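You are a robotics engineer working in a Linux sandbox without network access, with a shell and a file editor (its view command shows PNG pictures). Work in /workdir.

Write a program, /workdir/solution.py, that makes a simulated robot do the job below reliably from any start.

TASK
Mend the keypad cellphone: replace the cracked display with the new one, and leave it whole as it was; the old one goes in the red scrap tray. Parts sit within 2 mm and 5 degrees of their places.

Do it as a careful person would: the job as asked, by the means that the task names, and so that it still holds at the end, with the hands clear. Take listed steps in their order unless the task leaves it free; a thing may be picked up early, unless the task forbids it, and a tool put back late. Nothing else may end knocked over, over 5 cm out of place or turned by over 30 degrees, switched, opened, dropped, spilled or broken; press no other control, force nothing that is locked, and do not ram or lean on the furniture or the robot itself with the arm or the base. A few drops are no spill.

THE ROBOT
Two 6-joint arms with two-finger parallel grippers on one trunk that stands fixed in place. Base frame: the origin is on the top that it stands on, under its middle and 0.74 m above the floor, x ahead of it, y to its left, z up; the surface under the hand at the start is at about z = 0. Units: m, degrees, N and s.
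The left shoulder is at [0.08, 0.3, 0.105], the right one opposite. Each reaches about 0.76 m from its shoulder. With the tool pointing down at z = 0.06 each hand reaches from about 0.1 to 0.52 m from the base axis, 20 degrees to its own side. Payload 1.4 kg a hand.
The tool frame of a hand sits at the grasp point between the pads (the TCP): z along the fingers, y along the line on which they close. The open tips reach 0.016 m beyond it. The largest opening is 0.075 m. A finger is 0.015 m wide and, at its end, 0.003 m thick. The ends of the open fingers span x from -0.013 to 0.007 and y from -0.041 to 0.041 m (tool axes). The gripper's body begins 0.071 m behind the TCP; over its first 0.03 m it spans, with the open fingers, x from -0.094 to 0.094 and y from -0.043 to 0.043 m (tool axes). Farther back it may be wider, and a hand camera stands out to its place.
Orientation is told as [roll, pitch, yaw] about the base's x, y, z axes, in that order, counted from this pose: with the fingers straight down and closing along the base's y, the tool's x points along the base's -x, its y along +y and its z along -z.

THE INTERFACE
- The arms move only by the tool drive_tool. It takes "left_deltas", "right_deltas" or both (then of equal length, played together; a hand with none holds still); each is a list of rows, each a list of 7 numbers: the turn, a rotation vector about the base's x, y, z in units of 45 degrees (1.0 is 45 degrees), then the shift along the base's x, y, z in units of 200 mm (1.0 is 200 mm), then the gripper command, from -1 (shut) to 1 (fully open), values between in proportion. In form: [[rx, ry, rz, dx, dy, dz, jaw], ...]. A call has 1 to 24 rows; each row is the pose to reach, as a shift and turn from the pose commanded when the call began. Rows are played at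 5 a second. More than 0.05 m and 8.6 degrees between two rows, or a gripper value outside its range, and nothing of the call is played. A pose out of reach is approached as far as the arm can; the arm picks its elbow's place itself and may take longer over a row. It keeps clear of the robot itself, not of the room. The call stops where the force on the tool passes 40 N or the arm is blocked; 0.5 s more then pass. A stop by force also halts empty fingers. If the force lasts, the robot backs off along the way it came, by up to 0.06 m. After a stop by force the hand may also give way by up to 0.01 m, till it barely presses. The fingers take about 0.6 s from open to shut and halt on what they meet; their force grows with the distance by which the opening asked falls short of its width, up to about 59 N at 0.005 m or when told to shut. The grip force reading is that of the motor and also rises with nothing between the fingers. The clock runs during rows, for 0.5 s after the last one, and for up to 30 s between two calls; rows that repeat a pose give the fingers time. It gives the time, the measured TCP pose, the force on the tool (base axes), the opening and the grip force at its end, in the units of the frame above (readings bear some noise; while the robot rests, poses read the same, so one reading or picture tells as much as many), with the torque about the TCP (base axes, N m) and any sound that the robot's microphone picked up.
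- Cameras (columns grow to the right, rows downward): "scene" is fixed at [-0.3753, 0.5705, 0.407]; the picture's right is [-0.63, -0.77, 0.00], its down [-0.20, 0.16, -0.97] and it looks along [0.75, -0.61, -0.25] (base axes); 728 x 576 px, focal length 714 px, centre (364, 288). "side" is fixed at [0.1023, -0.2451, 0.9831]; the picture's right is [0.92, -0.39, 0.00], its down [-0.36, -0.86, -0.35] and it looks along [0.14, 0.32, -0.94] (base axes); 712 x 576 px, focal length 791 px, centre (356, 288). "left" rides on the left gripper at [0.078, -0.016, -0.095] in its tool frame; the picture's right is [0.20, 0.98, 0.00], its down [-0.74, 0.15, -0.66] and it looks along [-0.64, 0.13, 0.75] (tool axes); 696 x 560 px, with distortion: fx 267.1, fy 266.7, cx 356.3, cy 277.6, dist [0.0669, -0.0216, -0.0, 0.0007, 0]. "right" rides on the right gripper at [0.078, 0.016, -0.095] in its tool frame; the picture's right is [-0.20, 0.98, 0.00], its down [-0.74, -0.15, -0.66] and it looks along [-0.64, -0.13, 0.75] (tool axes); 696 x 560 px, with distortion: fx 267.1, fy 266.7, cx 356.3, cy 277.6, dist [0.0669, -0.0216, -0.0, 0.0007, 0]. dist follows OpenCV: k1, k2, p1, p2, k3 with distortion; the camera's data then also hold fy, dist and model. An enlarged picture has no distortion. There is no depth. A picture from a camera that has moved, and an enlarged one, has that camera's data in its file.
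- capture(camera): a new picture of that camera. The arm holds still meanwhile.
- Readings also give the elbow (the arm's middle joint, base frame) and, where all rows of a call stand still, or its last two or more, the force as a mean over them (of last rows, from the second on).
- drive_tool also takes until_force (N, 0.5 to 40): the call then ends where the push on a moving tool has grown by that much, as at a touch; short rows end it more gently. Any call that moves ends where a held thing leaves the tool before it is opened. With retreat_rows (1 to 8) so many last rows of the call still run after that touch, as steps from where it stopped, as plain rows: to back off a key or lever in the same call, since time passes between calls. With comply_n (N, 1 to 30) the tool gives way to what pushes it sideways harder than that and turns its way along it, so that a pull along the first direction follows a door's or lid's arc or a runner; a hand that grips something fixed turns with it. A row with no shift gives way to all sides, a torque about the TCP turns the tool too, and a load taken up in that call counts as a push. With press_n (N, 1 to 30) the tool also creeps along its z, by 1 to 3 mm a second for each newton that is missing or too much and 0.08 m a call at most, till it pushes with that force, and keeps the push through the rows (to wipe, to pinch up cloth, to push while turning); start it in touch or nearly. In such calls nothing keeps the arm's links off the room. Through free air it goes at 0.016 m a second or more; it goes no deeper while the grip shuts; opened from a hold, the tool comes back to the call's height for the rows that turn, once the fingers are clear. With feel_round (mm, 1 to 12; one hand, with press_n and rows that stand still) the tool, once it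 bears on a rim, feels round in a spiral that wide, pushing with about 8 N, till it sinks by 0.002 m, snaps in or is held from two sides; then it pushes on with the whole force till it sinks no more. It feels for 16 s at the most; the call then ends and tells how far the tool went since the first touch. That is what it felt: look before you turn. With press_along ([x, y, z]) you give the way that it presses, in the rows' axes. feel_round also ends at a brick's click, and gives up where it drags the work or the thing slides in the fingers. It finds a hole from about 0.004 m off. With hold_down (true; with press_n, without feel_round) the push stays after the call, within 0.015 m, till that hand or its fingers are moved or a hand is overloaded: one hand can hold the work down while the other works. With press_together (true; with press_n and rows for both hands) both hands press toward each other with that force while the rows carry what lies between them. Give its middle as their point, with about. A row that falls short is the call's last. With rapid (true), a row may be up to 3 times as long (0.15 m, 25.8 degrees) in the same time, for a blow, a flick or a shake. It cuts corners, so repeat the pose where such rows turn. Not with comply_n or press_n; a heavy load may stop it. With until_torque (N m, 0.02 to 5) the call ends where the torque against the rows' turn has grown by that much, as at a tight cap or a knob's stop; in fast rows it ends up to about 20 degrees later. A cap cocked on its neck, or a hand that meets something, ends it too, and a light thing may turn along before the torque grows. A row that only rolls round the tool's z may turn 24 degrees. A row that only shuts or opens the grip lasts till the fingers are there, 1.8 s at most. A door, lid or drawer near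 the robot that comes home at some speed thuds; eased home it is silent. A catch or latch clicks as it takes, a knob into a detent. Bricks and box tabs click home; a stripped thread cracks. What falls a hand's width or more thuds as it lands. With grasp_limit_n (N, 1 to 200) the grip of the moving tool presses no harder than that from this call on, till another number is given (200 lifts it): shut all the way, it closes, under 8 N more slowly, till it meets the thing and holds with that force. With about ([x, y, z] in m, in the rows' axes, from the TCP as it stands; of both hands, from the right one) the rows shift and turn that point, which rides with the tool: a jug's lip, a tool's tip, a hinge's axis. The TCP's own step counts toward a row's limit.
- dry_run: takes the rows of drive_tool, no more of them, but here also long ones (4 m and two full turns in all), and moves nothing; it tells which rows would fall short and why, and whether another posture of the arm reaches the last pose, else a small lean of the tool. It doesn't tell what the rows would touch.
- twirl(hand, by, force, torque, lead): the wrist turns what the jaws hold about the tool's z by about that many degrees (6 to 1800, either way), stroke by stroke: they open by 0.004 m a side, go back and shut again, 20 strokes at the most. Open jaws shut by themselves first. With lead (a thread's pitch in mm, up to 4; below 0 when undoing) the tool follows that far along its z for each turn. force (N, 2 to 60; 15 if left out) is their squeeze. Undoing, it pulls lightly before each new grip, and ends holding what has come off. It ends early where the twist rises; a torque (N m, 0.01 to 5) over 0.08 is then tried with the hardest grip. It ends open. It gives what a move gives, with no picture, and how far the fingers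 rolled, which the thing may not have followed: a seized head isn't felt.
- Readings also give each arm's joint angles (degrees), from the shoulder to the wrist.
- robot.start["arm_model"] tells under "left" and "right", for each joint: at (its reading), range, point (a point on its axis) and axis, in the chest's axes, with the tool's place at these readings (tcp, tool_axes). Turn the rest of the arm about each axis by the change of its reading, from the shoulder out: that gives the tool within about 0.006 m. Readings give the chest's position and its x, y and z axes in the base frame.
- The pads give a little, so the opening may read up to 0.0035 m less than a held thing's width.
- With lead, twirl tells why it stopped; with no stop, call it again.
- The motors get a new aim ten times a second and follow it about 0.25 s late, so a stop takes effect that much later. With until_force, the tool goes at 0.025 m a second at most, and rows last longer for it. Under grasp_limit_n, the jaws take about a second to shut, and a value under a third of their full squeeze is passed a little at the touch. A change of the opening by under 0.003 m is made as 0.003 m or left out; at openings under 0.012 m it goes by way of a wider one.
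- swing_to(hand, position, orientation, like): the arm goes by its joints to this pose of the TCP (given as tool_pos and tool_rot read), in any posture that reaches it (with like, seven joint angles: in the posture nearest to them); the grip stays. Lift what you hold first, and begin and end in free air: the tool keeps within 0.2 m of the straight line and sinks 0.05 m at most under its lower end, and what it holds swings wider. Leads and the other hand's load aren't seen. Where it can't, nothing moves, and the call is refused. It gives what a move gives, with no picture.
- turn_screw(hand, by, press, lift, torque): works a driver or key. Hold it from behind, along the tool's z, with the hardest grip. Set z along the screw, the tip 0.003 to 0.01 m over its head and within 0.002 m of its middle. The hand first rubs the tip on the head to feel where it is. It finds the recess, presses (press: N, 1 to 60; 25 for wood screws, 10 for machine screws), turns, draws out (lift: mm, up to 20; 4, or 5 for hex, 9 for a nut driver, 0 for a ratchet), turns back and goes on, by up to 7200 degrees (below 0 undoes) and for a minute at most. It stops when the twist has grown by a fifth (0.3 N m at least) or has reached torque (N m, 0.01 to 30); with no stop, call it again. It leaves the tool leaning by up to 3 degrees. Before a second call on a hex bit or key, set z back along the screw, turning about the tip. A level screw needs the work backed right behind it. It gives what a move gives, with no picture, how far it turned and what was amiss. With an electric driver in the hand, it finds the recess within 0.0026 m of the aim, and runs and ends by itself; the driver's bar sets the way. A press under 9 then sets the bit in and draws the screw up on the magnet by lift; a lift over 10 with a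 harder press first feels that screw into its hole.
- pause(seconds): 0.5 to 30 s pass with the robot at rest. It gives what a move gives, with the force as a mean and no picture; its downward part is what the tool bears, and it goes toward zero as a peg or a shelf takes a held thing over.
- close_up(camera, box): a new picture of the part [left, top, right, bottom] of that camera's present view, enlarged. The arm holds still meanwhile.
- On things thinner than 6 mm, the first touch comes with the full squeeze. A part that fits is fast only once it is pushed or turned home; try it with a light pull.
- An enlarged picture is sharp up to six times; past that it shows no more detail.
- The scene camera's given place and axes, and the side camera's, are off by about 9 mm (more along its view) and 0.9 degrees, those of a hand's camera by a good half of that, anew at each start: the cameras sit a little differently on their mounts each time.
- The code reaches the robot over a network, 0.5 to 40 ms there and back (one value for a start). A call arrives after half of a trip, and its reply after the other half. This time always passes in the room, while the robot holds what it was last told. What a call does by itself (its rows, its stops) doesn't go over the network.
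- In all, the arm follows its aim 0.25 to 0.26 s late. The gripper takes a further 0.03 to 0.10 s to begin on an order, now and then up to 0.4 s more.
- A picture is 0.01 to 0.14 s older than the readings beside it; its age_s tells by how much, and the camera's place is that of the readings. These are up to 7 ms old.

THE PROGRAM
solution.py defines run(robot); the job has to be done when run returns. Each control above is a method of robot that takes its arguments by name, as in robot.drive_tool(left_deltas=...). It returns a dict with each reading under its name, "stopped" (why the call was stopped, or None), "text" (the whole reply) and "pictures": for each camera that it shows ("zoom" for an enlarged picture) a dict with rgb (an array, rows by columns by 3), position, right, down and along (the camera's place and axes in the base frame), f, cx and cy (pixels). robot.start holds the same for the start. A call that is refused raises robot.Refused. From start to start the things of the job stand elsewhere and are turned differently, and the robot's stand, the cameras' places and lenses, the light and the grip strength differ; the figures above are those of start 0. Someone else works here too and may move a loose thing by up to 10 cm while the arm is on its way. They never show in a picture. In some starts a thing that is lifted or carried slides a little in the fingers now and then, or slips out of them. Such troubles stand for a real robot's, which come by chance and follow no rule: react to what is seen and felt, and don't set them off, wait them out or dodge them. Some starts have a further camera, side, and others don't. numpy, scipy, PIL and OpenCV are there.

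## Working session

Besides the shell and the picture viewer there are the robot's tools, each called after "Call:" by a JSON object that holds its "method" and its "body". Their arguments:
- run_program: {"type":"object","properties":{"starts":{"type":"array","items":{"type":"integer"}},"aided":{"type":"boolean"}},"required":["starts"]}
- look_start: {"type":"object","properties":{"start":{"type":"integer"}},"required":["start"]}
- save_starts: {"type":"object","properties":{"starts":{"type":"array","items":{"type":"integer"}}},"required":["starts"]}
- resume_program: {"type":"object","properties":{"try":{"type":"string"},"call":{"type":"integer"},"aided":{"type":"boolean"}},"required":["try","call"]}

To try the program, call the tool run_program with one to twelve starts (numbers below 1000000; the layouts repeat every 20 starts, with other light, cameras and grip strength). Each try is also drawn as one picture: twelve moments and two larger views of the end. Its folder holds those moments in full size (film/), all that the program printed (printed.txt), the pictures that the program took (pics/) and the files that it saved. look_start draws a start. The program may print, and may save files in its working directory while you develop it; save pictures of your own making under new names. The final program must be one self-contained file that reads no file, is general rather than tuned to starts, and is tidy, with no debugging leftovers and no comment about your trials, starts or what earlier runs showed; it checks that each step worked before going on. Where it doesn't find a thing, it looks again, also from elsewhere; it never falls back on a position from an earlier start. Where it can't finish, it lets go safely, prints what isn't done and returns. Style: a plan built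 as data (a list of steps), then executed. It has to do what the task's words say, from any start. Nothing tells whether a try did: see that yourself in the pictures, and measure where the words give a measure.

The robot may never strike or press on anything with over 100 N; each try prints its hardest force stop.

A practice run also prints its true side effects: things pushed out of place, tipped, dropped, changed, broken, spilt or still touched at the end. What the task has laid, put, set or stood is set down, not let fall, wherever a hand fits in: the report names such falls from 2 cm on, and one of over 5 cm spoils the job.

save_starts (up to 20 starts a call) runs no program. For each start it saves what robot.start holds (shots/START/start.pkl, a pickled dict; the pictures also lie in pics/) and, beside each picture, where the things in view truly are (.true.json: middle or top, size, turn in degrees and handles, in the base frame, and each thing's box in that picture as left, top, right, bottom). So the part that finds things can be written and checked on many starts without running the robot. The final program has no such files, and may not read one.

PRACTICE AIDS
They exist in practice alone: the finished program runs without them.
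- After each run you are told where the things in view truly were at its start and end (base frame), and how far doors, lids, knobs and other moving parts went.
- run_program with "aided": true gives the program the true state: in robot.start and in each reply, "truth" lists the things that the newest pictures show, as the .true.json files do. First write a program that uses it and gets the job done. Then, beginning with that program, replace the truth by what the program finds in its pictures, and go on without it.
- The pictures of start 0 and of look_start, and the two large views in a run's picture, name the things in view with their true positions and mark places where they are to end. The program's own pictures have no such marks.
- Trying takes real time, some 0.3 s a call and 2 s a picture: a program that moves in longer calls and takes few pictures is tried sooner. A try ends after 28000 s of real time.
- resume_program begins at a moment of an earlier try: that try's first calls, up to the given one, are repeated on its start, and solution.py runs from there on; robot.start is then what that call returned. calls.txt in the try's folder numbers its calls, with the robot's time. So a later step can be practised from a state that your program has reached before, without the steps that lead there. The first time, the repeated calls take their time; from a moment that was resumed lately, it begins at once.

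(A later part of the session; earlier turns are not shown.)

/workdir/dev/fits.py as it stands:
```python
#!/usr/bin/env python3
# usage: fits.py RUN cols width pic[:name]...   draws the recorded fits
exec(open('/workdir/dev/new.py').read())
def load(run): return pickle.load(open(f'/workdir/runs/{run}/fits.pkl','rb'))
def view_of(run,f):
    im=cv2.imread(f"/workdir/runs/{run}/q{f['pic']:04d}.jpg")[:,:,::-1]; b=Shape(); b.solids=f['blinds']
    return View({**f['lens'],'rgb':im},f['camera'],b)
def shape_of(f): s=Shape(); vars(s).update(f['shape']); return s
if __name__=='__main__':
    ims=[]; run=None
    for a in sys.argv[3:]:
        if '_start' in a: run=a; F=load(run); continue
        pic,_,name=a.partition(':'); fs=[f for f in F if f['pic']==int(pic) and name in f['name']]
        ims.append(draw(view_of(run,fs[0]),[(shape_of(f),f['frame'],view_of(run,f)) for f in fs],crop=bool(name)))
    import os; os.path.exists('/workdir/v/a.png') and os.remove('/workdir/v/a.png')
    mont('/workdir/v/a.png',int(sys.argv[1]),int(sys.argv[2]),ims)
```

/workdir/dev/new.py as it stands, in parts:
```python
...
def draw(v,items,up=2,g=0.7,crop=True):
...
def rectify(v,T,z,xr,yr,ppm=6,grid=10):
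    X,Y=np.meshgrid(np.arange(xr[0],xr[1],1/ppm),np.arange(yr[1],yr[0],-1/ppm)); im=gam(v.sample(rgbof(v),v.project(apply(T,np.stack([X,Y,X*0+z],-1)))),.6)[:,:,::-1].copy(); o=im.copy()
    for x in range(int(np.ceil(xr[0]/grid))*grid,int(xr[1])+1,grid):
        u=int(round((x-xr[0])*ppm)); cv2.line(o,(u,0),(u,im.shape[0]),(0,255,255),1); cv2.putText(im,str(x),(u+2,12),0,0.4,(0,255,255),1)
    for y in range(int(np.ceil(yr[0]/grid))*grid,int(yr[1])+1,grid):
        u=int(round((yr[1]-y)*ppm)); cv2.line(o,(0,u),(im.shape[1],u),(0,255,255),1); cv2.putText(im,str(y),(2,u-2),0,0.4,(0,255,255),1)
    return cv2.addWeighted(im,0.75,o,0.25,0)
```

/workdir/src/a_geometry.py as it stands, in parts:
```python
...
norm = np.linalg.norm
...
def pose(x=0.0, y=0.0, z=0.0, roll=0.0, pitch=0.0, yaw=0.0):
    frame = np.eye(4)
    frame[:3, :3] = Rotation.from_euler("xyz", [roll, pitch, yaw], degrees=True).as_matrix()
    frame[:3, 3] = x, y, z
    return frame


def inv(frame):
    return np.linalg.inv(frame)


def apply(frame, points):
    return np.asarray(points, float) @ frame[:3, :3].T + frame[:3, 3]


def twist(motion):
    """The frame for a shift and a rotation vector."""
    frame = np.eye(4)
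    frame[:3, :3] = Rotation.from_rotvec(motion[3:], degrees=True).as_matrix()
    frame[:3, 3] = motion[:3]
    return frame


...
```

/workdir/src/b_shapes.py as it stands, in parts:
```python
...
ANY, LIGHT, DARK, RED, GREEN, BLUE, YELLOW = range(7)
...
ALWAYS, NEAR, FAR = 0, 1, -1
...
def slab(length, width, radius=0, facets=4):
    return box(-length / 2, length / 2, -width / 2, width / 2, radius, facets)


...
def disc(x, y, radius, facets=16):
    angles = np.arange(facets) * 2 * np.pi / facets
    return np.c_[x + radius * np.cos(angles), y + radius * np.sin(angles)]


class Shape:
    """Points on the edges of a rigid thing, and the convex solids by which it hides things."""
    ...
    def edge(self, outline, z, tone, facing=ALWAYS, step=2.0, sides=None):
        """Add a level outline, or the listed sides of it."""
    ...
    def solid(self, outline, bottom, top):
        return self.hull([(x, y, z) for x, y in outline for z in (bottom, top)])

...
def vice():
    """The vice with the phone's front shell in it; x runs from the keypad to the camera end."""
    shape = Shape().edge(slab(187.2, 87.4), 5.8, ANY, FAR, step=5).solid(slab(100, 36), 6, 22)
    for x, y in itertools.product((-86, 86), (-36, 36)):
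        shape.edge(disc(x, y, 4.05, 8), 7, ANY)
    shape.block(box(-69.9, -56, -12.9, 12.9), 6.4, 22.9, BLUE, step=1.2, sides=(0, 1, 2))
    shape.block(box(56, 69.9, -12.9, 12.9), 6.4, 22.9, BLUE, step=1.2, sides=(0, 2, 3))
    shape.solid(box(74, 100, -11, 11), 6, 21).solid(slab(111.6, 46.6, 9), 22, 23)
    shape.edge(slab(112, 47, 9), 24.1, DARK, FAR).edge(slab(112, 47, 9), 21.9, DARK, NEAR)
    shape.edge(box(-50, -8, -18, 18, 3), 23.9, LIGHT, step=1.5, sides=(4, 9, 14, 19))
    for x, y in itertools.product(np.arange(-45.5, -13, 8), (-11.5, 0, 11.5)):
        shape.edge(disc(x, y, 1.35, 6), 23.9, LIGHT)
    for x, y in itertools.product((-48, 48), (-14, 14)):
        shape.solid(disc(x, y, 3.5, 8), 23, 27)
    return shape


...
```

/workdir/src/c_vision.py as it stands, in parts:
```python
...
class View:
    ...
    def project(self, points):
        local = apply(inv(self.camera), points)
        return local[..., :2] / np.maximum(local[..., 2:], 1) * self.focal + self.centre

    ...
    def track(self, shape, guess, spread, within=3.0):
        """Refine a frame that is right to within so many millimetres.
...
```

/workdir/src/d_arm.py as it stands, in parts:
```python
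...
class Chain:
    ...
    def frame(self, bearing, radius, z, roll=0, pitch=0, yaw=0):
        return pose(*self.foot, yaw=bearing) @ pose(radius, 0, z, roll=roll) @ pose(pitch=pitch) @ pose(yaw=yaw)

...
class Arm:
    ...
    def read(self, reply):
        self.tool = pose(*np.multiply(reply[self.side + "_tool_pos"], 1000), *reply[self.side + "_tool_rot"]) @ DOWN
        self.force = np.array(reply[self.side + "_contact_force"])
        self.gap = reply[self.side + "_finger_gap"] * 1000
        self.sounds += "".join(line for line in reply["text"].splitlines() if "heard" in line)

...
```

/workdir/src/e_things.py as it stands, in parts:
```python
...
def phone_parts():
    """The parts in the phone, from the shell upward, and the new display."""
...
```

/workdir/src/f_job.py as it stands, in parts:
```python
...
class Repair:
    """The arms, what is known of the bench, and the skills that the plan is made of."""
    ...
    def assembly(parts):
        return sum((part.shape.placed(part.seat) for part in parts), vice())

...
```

View /workdir/v/a.png

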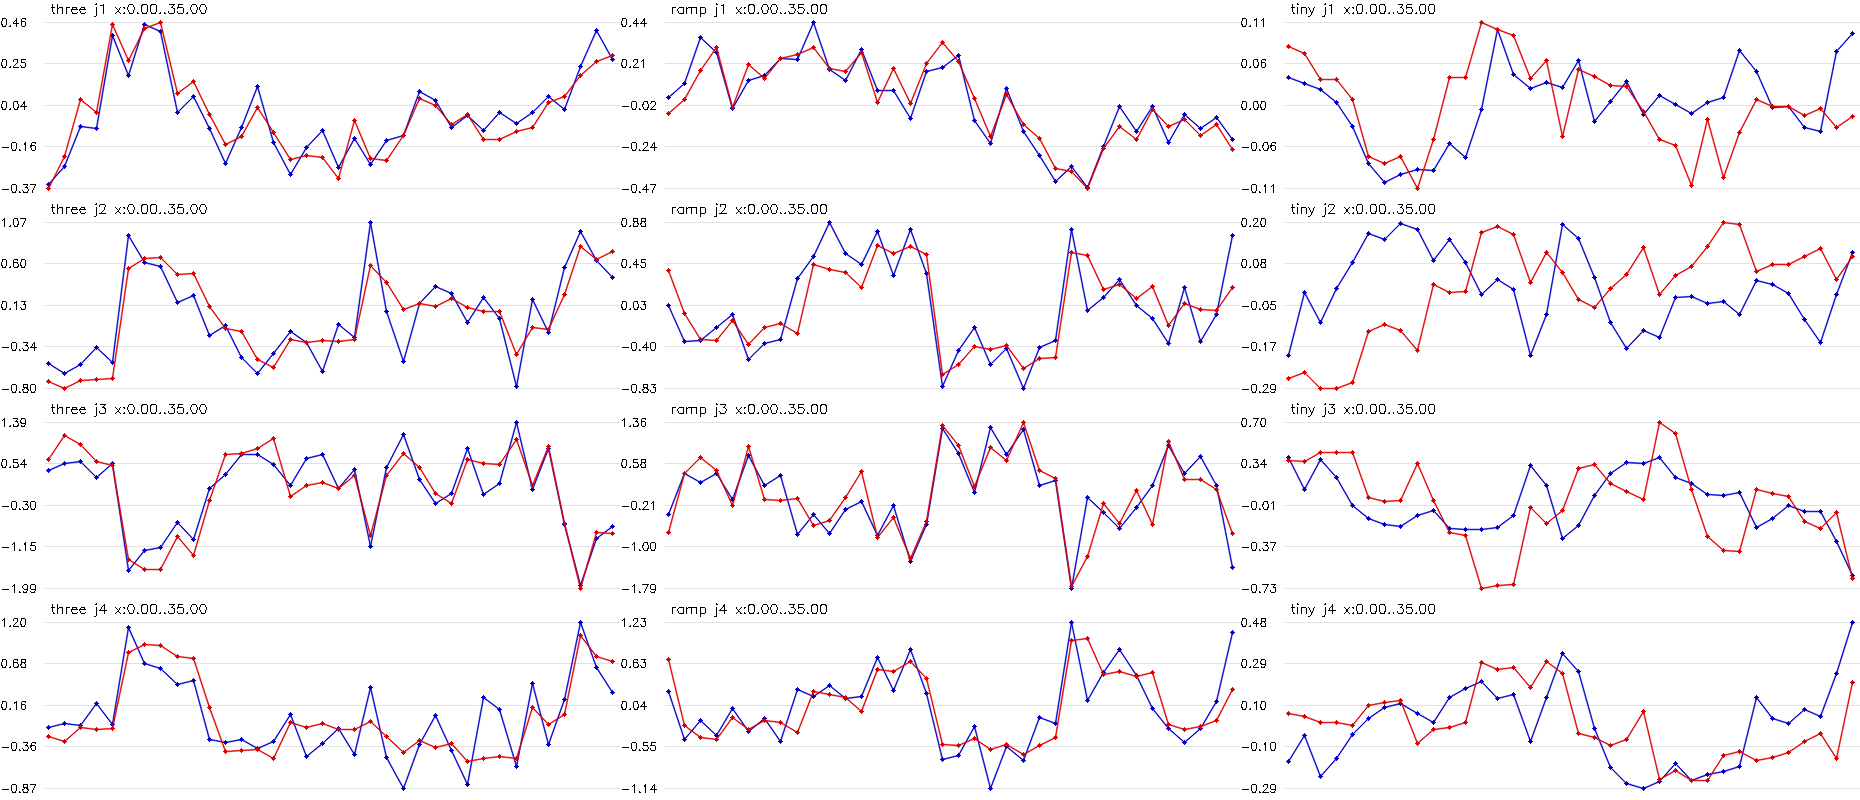

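```bash
cd /workdir; dev/fits.py 4 490 013_start11 395 441 364 013_start0 422 426 317 013_start13 314 317 358 361 448 013_start6 171
```

```text
(no output)
```

View /workdir/v/a.png

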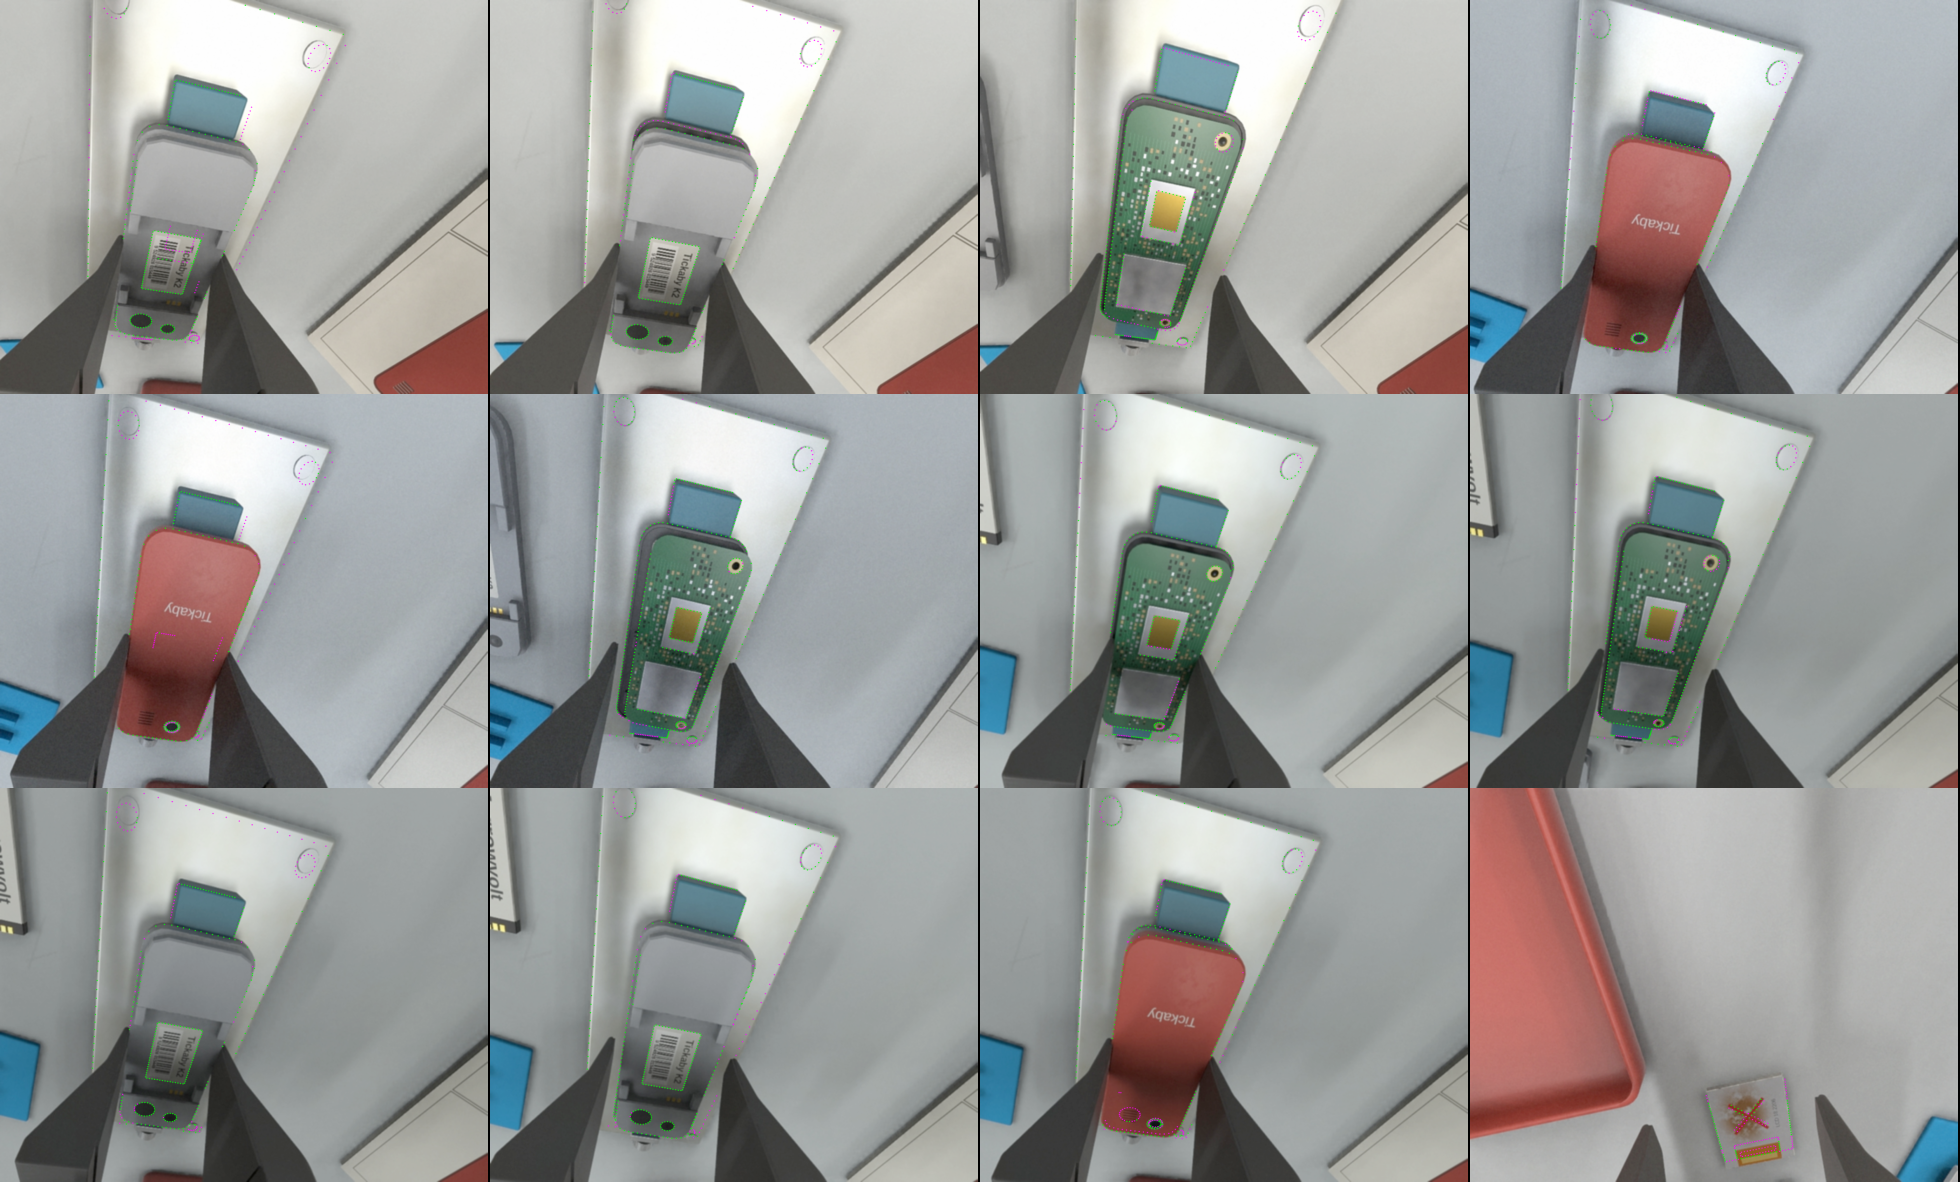

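```bash
cd /workdir; python3 - <<'E'
exec(open('/workdir/dev/fits.py').read().split("if __name__")[0])
ims=[]
for run,pic in (('013_start11',452),('013_start0',340),('013_start13',354),('013_start6',28)):
    F=[f for f in load(run) if f['pic']>=pic and f['name']=='phone']; f=F[0]; v=view_of(run,f)
    im=cv2.imread(f"runs/{run}/q{f['pic']:04d}.jpg"); c=v.project(apply(f['frame'],[(-76,0,14)]))[0].astype(int)
    x0,y0=max(c[0]-190,0),0; ims.append(cv2.resize(im[y0:y0+240,x0:x0+390],None,fx=2.4,fy=2.4,interpolation=cv2.INTER_CUBIC))
cv2.imwrite('v/a.png',np.vstack([np.hstack(ims[:2]),np.hstack(ims[2:])]))
E
```

```text
(no output)
```

View /workdir/v/a.png

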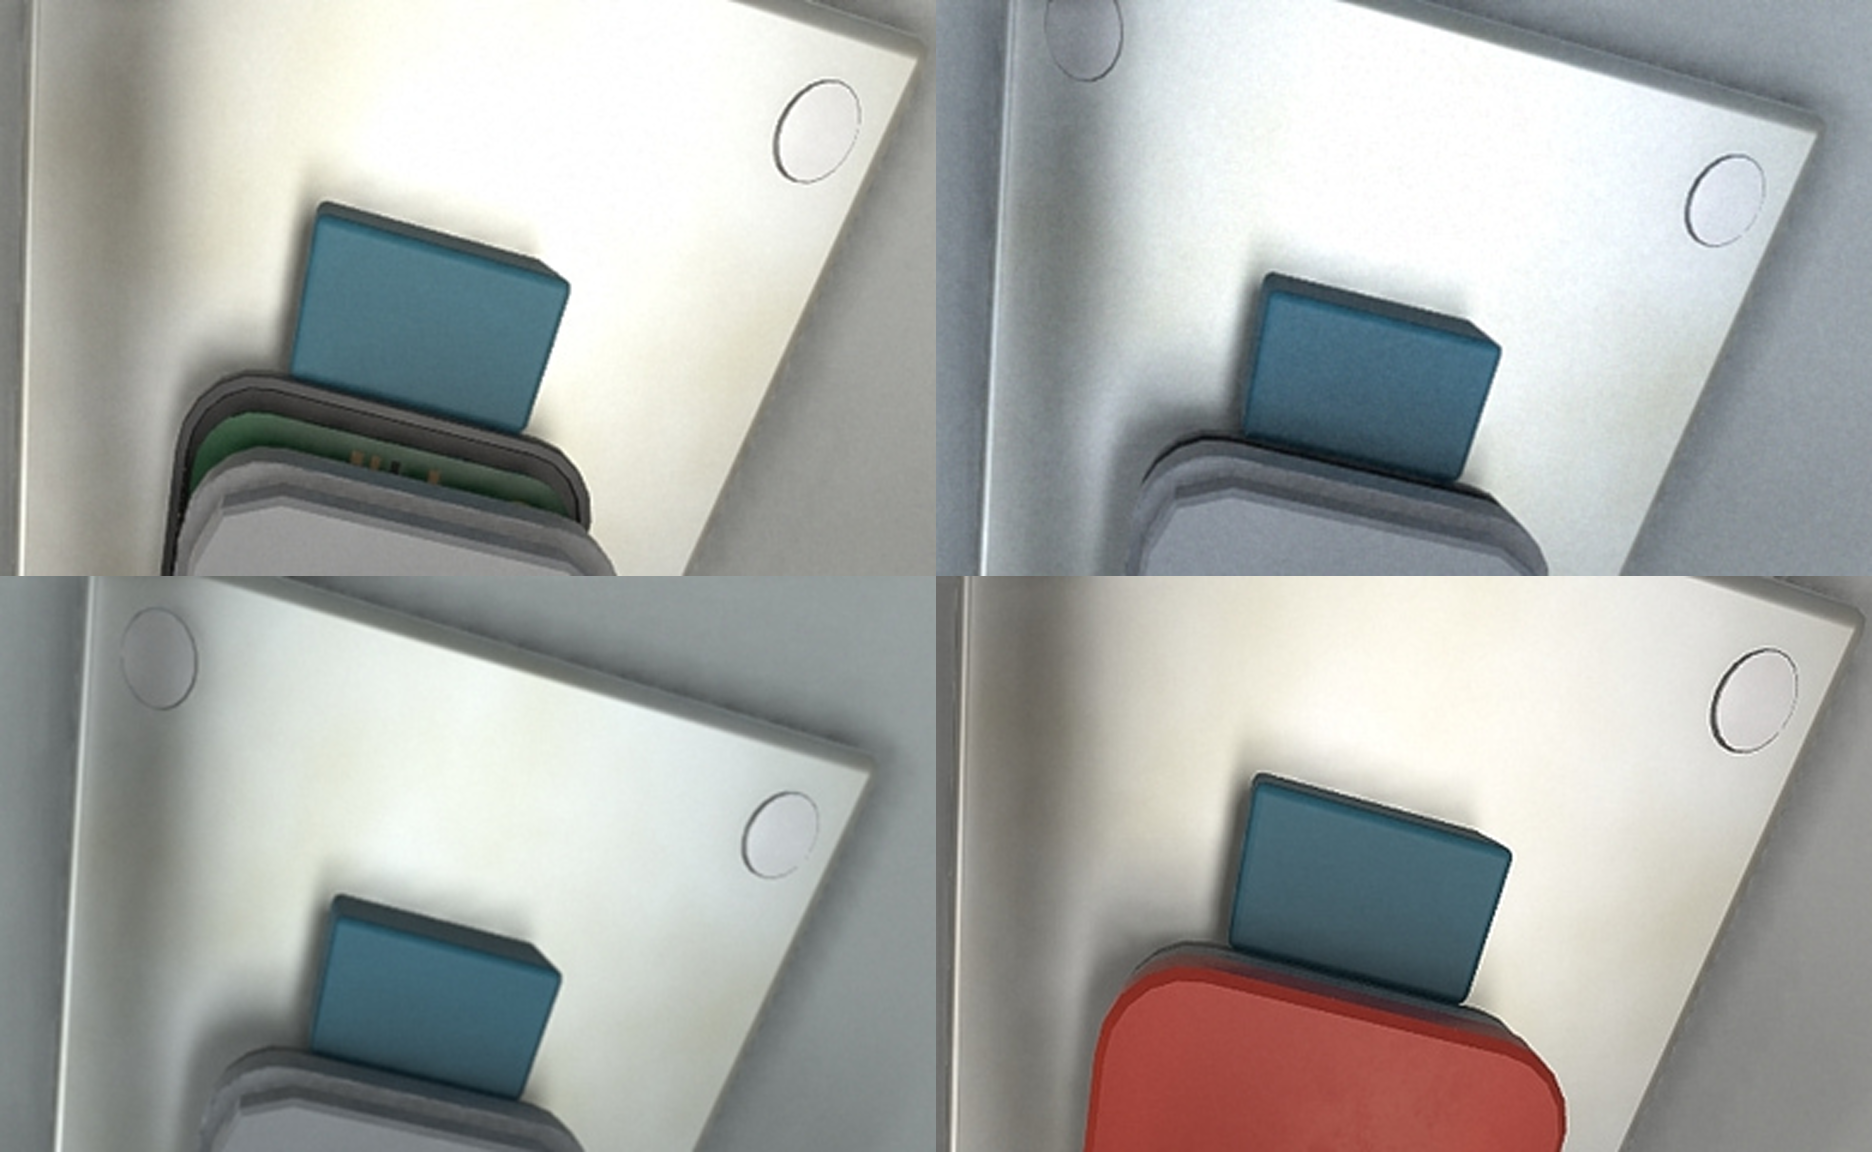

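```bash
cd /workdir; python3 - <<'E'
s=open('src/b_shapes.py').read()
s=s.replace('''    shape = Shape().edge(slab(187.2, 87.4), 5.8, ANY, FAR, step=5).solid(slab(100, 36), 6, 22)
    for x, y in itertools.product((-86, 86), (-36, 36)):
        shape.edge(disc(x, y, 4.05, 8), 7, ANY)
''','''    shape = Shape().edge(slab(187.2, 87.4), 5.8, LIGHT, step=2.5).solid(slab(100, 36), 6, 22)
    for x, y in itertools.product((-86, 86), (-36, 36)):
        shape.edge(disc(x, y, 3.9, 12), 7, LIGHT)
''')
open('src/b_shapes.py','w').write(s)
E
cat > dev/ev.py <<'E'
exec(open('/workdir/dev/fits.py').read().split("if __name__")[0])
def parts():
    P,new=phone_parts(); return {p.name:p for p in P+[new]}
def phone_cases(runs,every=1):
    for run in runs:
        F=load(run)
        for f in [f for f in F if f['name']=='phone' and f['lens'].get('dist') is None][::every]:
            if (inv(f['frame'])@f['tools'][0])[2,3]<70: yield run,f
def s6(v): return ' '.join(f'{x:5.2f}' for x in v)
E
cat > /tmp/a.py <<'E'
exec(open('/workdir/dev/ev.py').read())
rng=np.random.default_rng(0); PP=parts(); res=[]
for run,f in phone_cases(['013_start0','013_start11','013_start13','013_start6'],3):
    v=view_of(run,f); sh=Repair.assembly([PP[n] for n in f['inside']])
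    fits=[v.track(sh,f['frame']@twist(rng.normal(0,(1.2,1.2,1.5,.4,.4,.4))*(k>0)),CLOSE,4) for k in range(8)]
    b=max(fits,key=lambda x:x.merit); P=apply(pose(z=28),slab(100,40)@np.eye(2,3))
    d=[norm(apply(x.frame,P)-apply(b.frame,P),axis=1).max() for x in fits]
    res.append((run,f['pic'],b.frame,b.share,d))
    if np.median(d)>.4: print(run,f['pic'],f['step'],f'{b.share:.2f}',np.round(d,1),np.round([x.share for x in fits],2))
D=np.array([r[4] for r in res]); print(len(res),(D<.3).mean(),(D<.6).mean(),(D<1).mean()); pickle.dump(res,open('v/best.pkl','wb'))
E
time python3 /tmp/a.py
```

```text
013_start0 364 put_in battery 0.64 [2.7 0.  2.7 3.6 2.7 2.8 2.7 2.9] [0.62 0.64 0.62 0.57 0.62 0.6  0.61 0.59]
013_start11 359 put_in board 0.85 [0.  1.4 0.  1.3 0.  1.3 0.  1.4] [0.85 0.69 0.85 0.69 0.85 0.69 0.84 0.69]
013_start11 452 put_in chassis 0.87 [0. 1. 1. 0. 0. 1. 1. 0.] [0.87 0.77 0.78 0.87 0.87 0.78 0.77 0.87]
013_start11 464 put_in chassis 0.79 [2. 2. 2. 2. 0. 0. 0. 0.] [0.77 0.77 0.77 0.77 0.79 0.79 0.79 0.79]
013_start13 284 put_in board 0.85 [2.1 0.3 0.2 0.  0.2 2.1 2.1 2.1] [0.63 0.84 0.84 0.85 0.84 0.64 0.63 0.63]
013_start13 290 put_in board 0.77 [0.  0.  0.  2.7 2.  0.  2.  2. ] [0.76 0.77 0.76 0.62 0.67 0.76 0.67 0.67]
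013_start13 296 put_in board 0.78 [2.2 2.2 0.  2.2 2.2 0.  0.  0. ] [0.66 0.66 0.77 0.66 0.66 0.78 0.77 0.78]
013_start13 302 put_in board 0.81 [1.2 0.  1.9 1.9 1.2 1.9 1.2 1.2] [0.78 0.81 0.65 0.65 0.77 0.66 0.78 0.78]
013_start13 308 put_in board 0.79 [0.  1.2 2.3 0.  2.9 2.8 0.  0. ] [0.78 0.78 0.59 0.79 0.6  0.6  0.78 0.79]
013_start13 314 put_in board 0.77 [0.  2.5 2.5 0.  2.8 0.  2.5 1.6] [0.76 0.63 0.64 0.77 0.55 0.76 0.64 0.63]
112 0.8649553571428571 0.8671875 0.8805803571428571
real	0m47.234s
user	0m47.270s
sys	0m0.108s
```

```bash
cd /workdir; cat > /tmp/a.py <<'E'
exec(open('/workdir/dev/ev.py').read())
rng=np.random.default_rng(0); PP=parts(); ims=[]
for run,pic in (('013_start13',290),('013_start0',364),('013_start11',464),('013_start11',452)):
    f=[f for f in load(run) if f['pic']==pic and f['name']=='phone'][0]
    v=view_of(run,f); sh=Repair.assembly([PP[n] for n in f['inside']])
    fits=[v.track(sh,f['frame']@twist(rng.normal(0,(1.2,1.2,1.5,.4,.4,.4))*(k>0)),CLOSE,4) for k in range(12)]
    b=max(fits,key=lambda x:x.merit); w=max([x for x in fits if norm(x.frame[:3,3]-b.frame[:3,3])>.6] or fits,key=lambda x:x.merit)
    print(pic,b.share,w.share,six(inv(b.frame)@w.frame))
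    ims+=[draw(v,[(sh,b.frame)]),draw(v,[(sh,w.frame)])]
ims=[cv2.resize(i,None,fx=860/i.shape[0],fy=860/i.shape[0],interpolation=cv2.INTER_AREA) for i in ims]
ims=[cv2.copyMakeBorder(i[:,:500],0,0,0,500-min(500,i.shape[1]),0) for i in ims]
cv2.imwrite('v/a.png',np.vstack([np.hstack(ims[:4]),np.hstack(ims[4:])]))
E
python3 /tmp/a.py
```

```text
290 0.8315789473684211 0.762987012987013 [ 0.16  0.04  0.7  -0.16 -0.55  0.17]
364 0.6439024390243903 0.6198547215496368 [ 0.09  0.17  1.68  0.32 -1.39  0.11]
464 0.7925531914893617 0.776595744680851 [-0.04  0.23  0.74 -2.18  0.06  0.02]
452 0.8739130434782608 0.7763157894736842 [ 0.94  0.   -0.01 -0.02  0.06  0.02]
```

View /workdir/v/a.png

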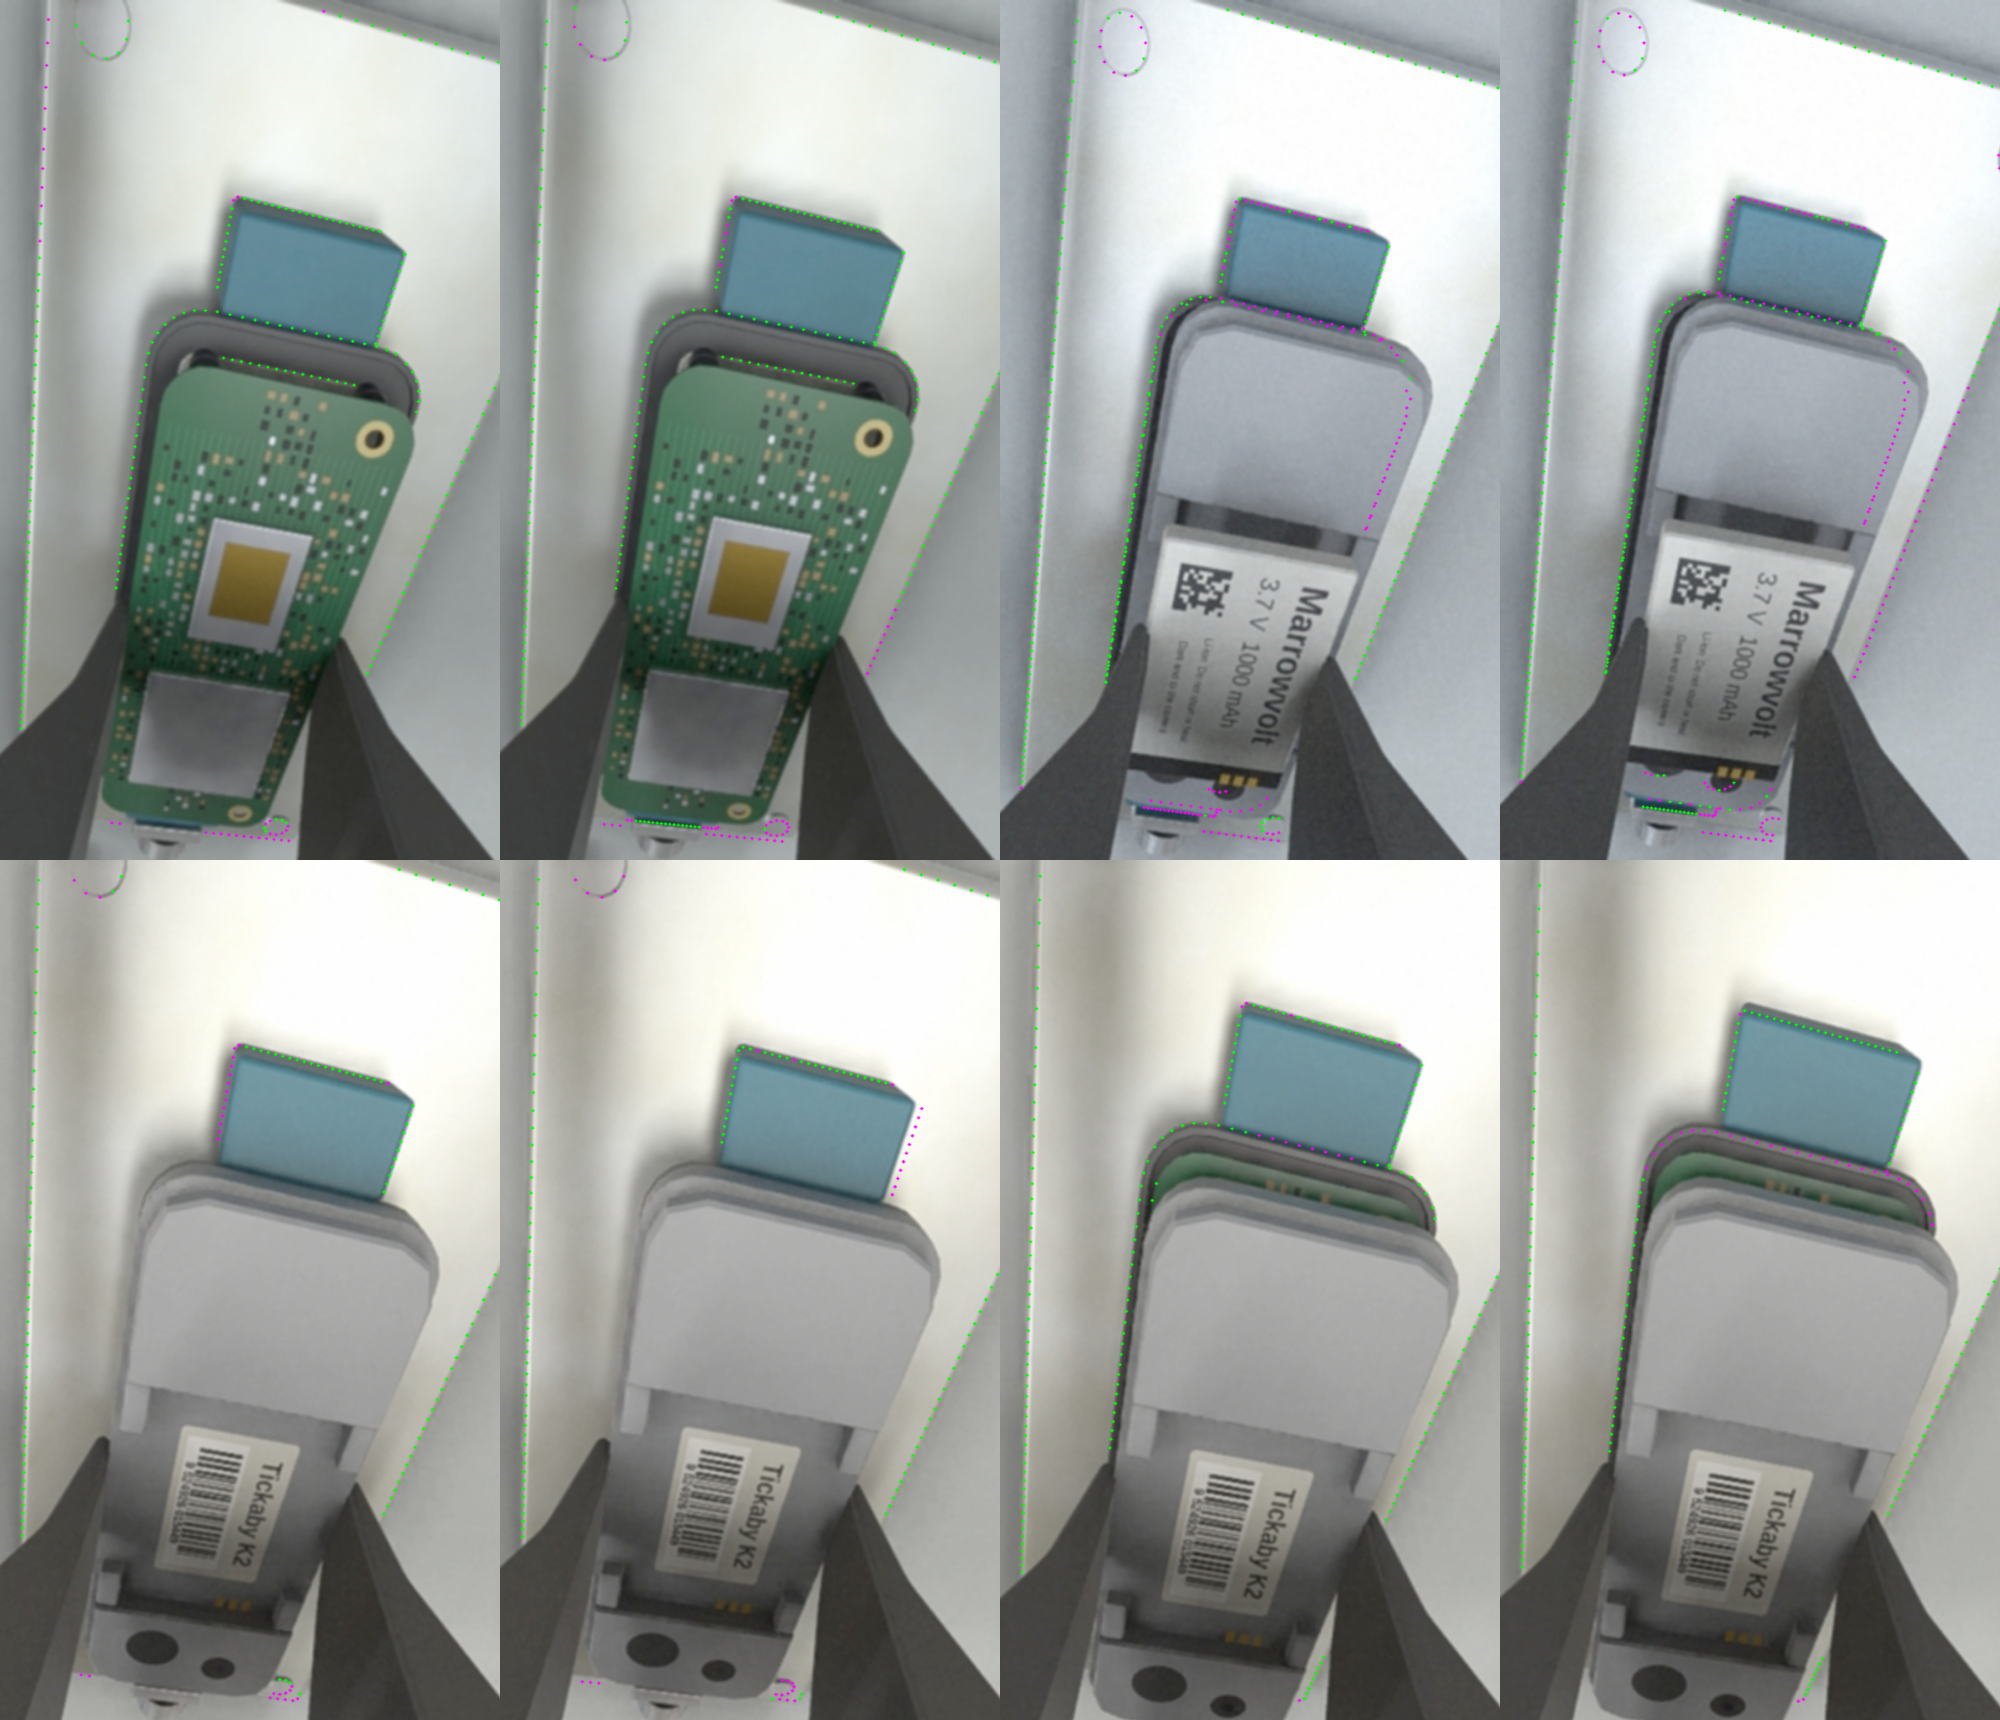

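```bash
cd /workdir; cat > /tmp/a.py <<'E'
exec(open('/workdir/dev/ev.py').read())
PP=parts(); ims=[]
def pick(run,step,k):
    F=[f for f in load(run) if f['name']=='phone' and f['step'].startswith(step)]; return F[k]
for run,step,k,z in (('013_start13','put_aside chassis',3,31.2),('013_start11','put_aside chassis',3,36.5),('013_start13','put_aside battery',3,36.5),('013_start13','put_aside board',2,27.8),('013_start13','put_aside back',3,38.4),('013_start11','discard',2,26.9)):
    f=pick(run,step,k); v=view_of(run,f); sh=Repair.assembly([PP[n] for n in f['inside']]); T=v.track(sh,f['frame'],CLOSE).frame
    ims.append(rectify(v,T,z,(-75,75),(-30,30),ppm=6.4))
cv2.imwrite('v/a.png',np.vstack([np.hstack(ims[i:i+2]) for i in (0,2,4)]))
E
python3 /tmp/a.py
```

```text
(no output)
```

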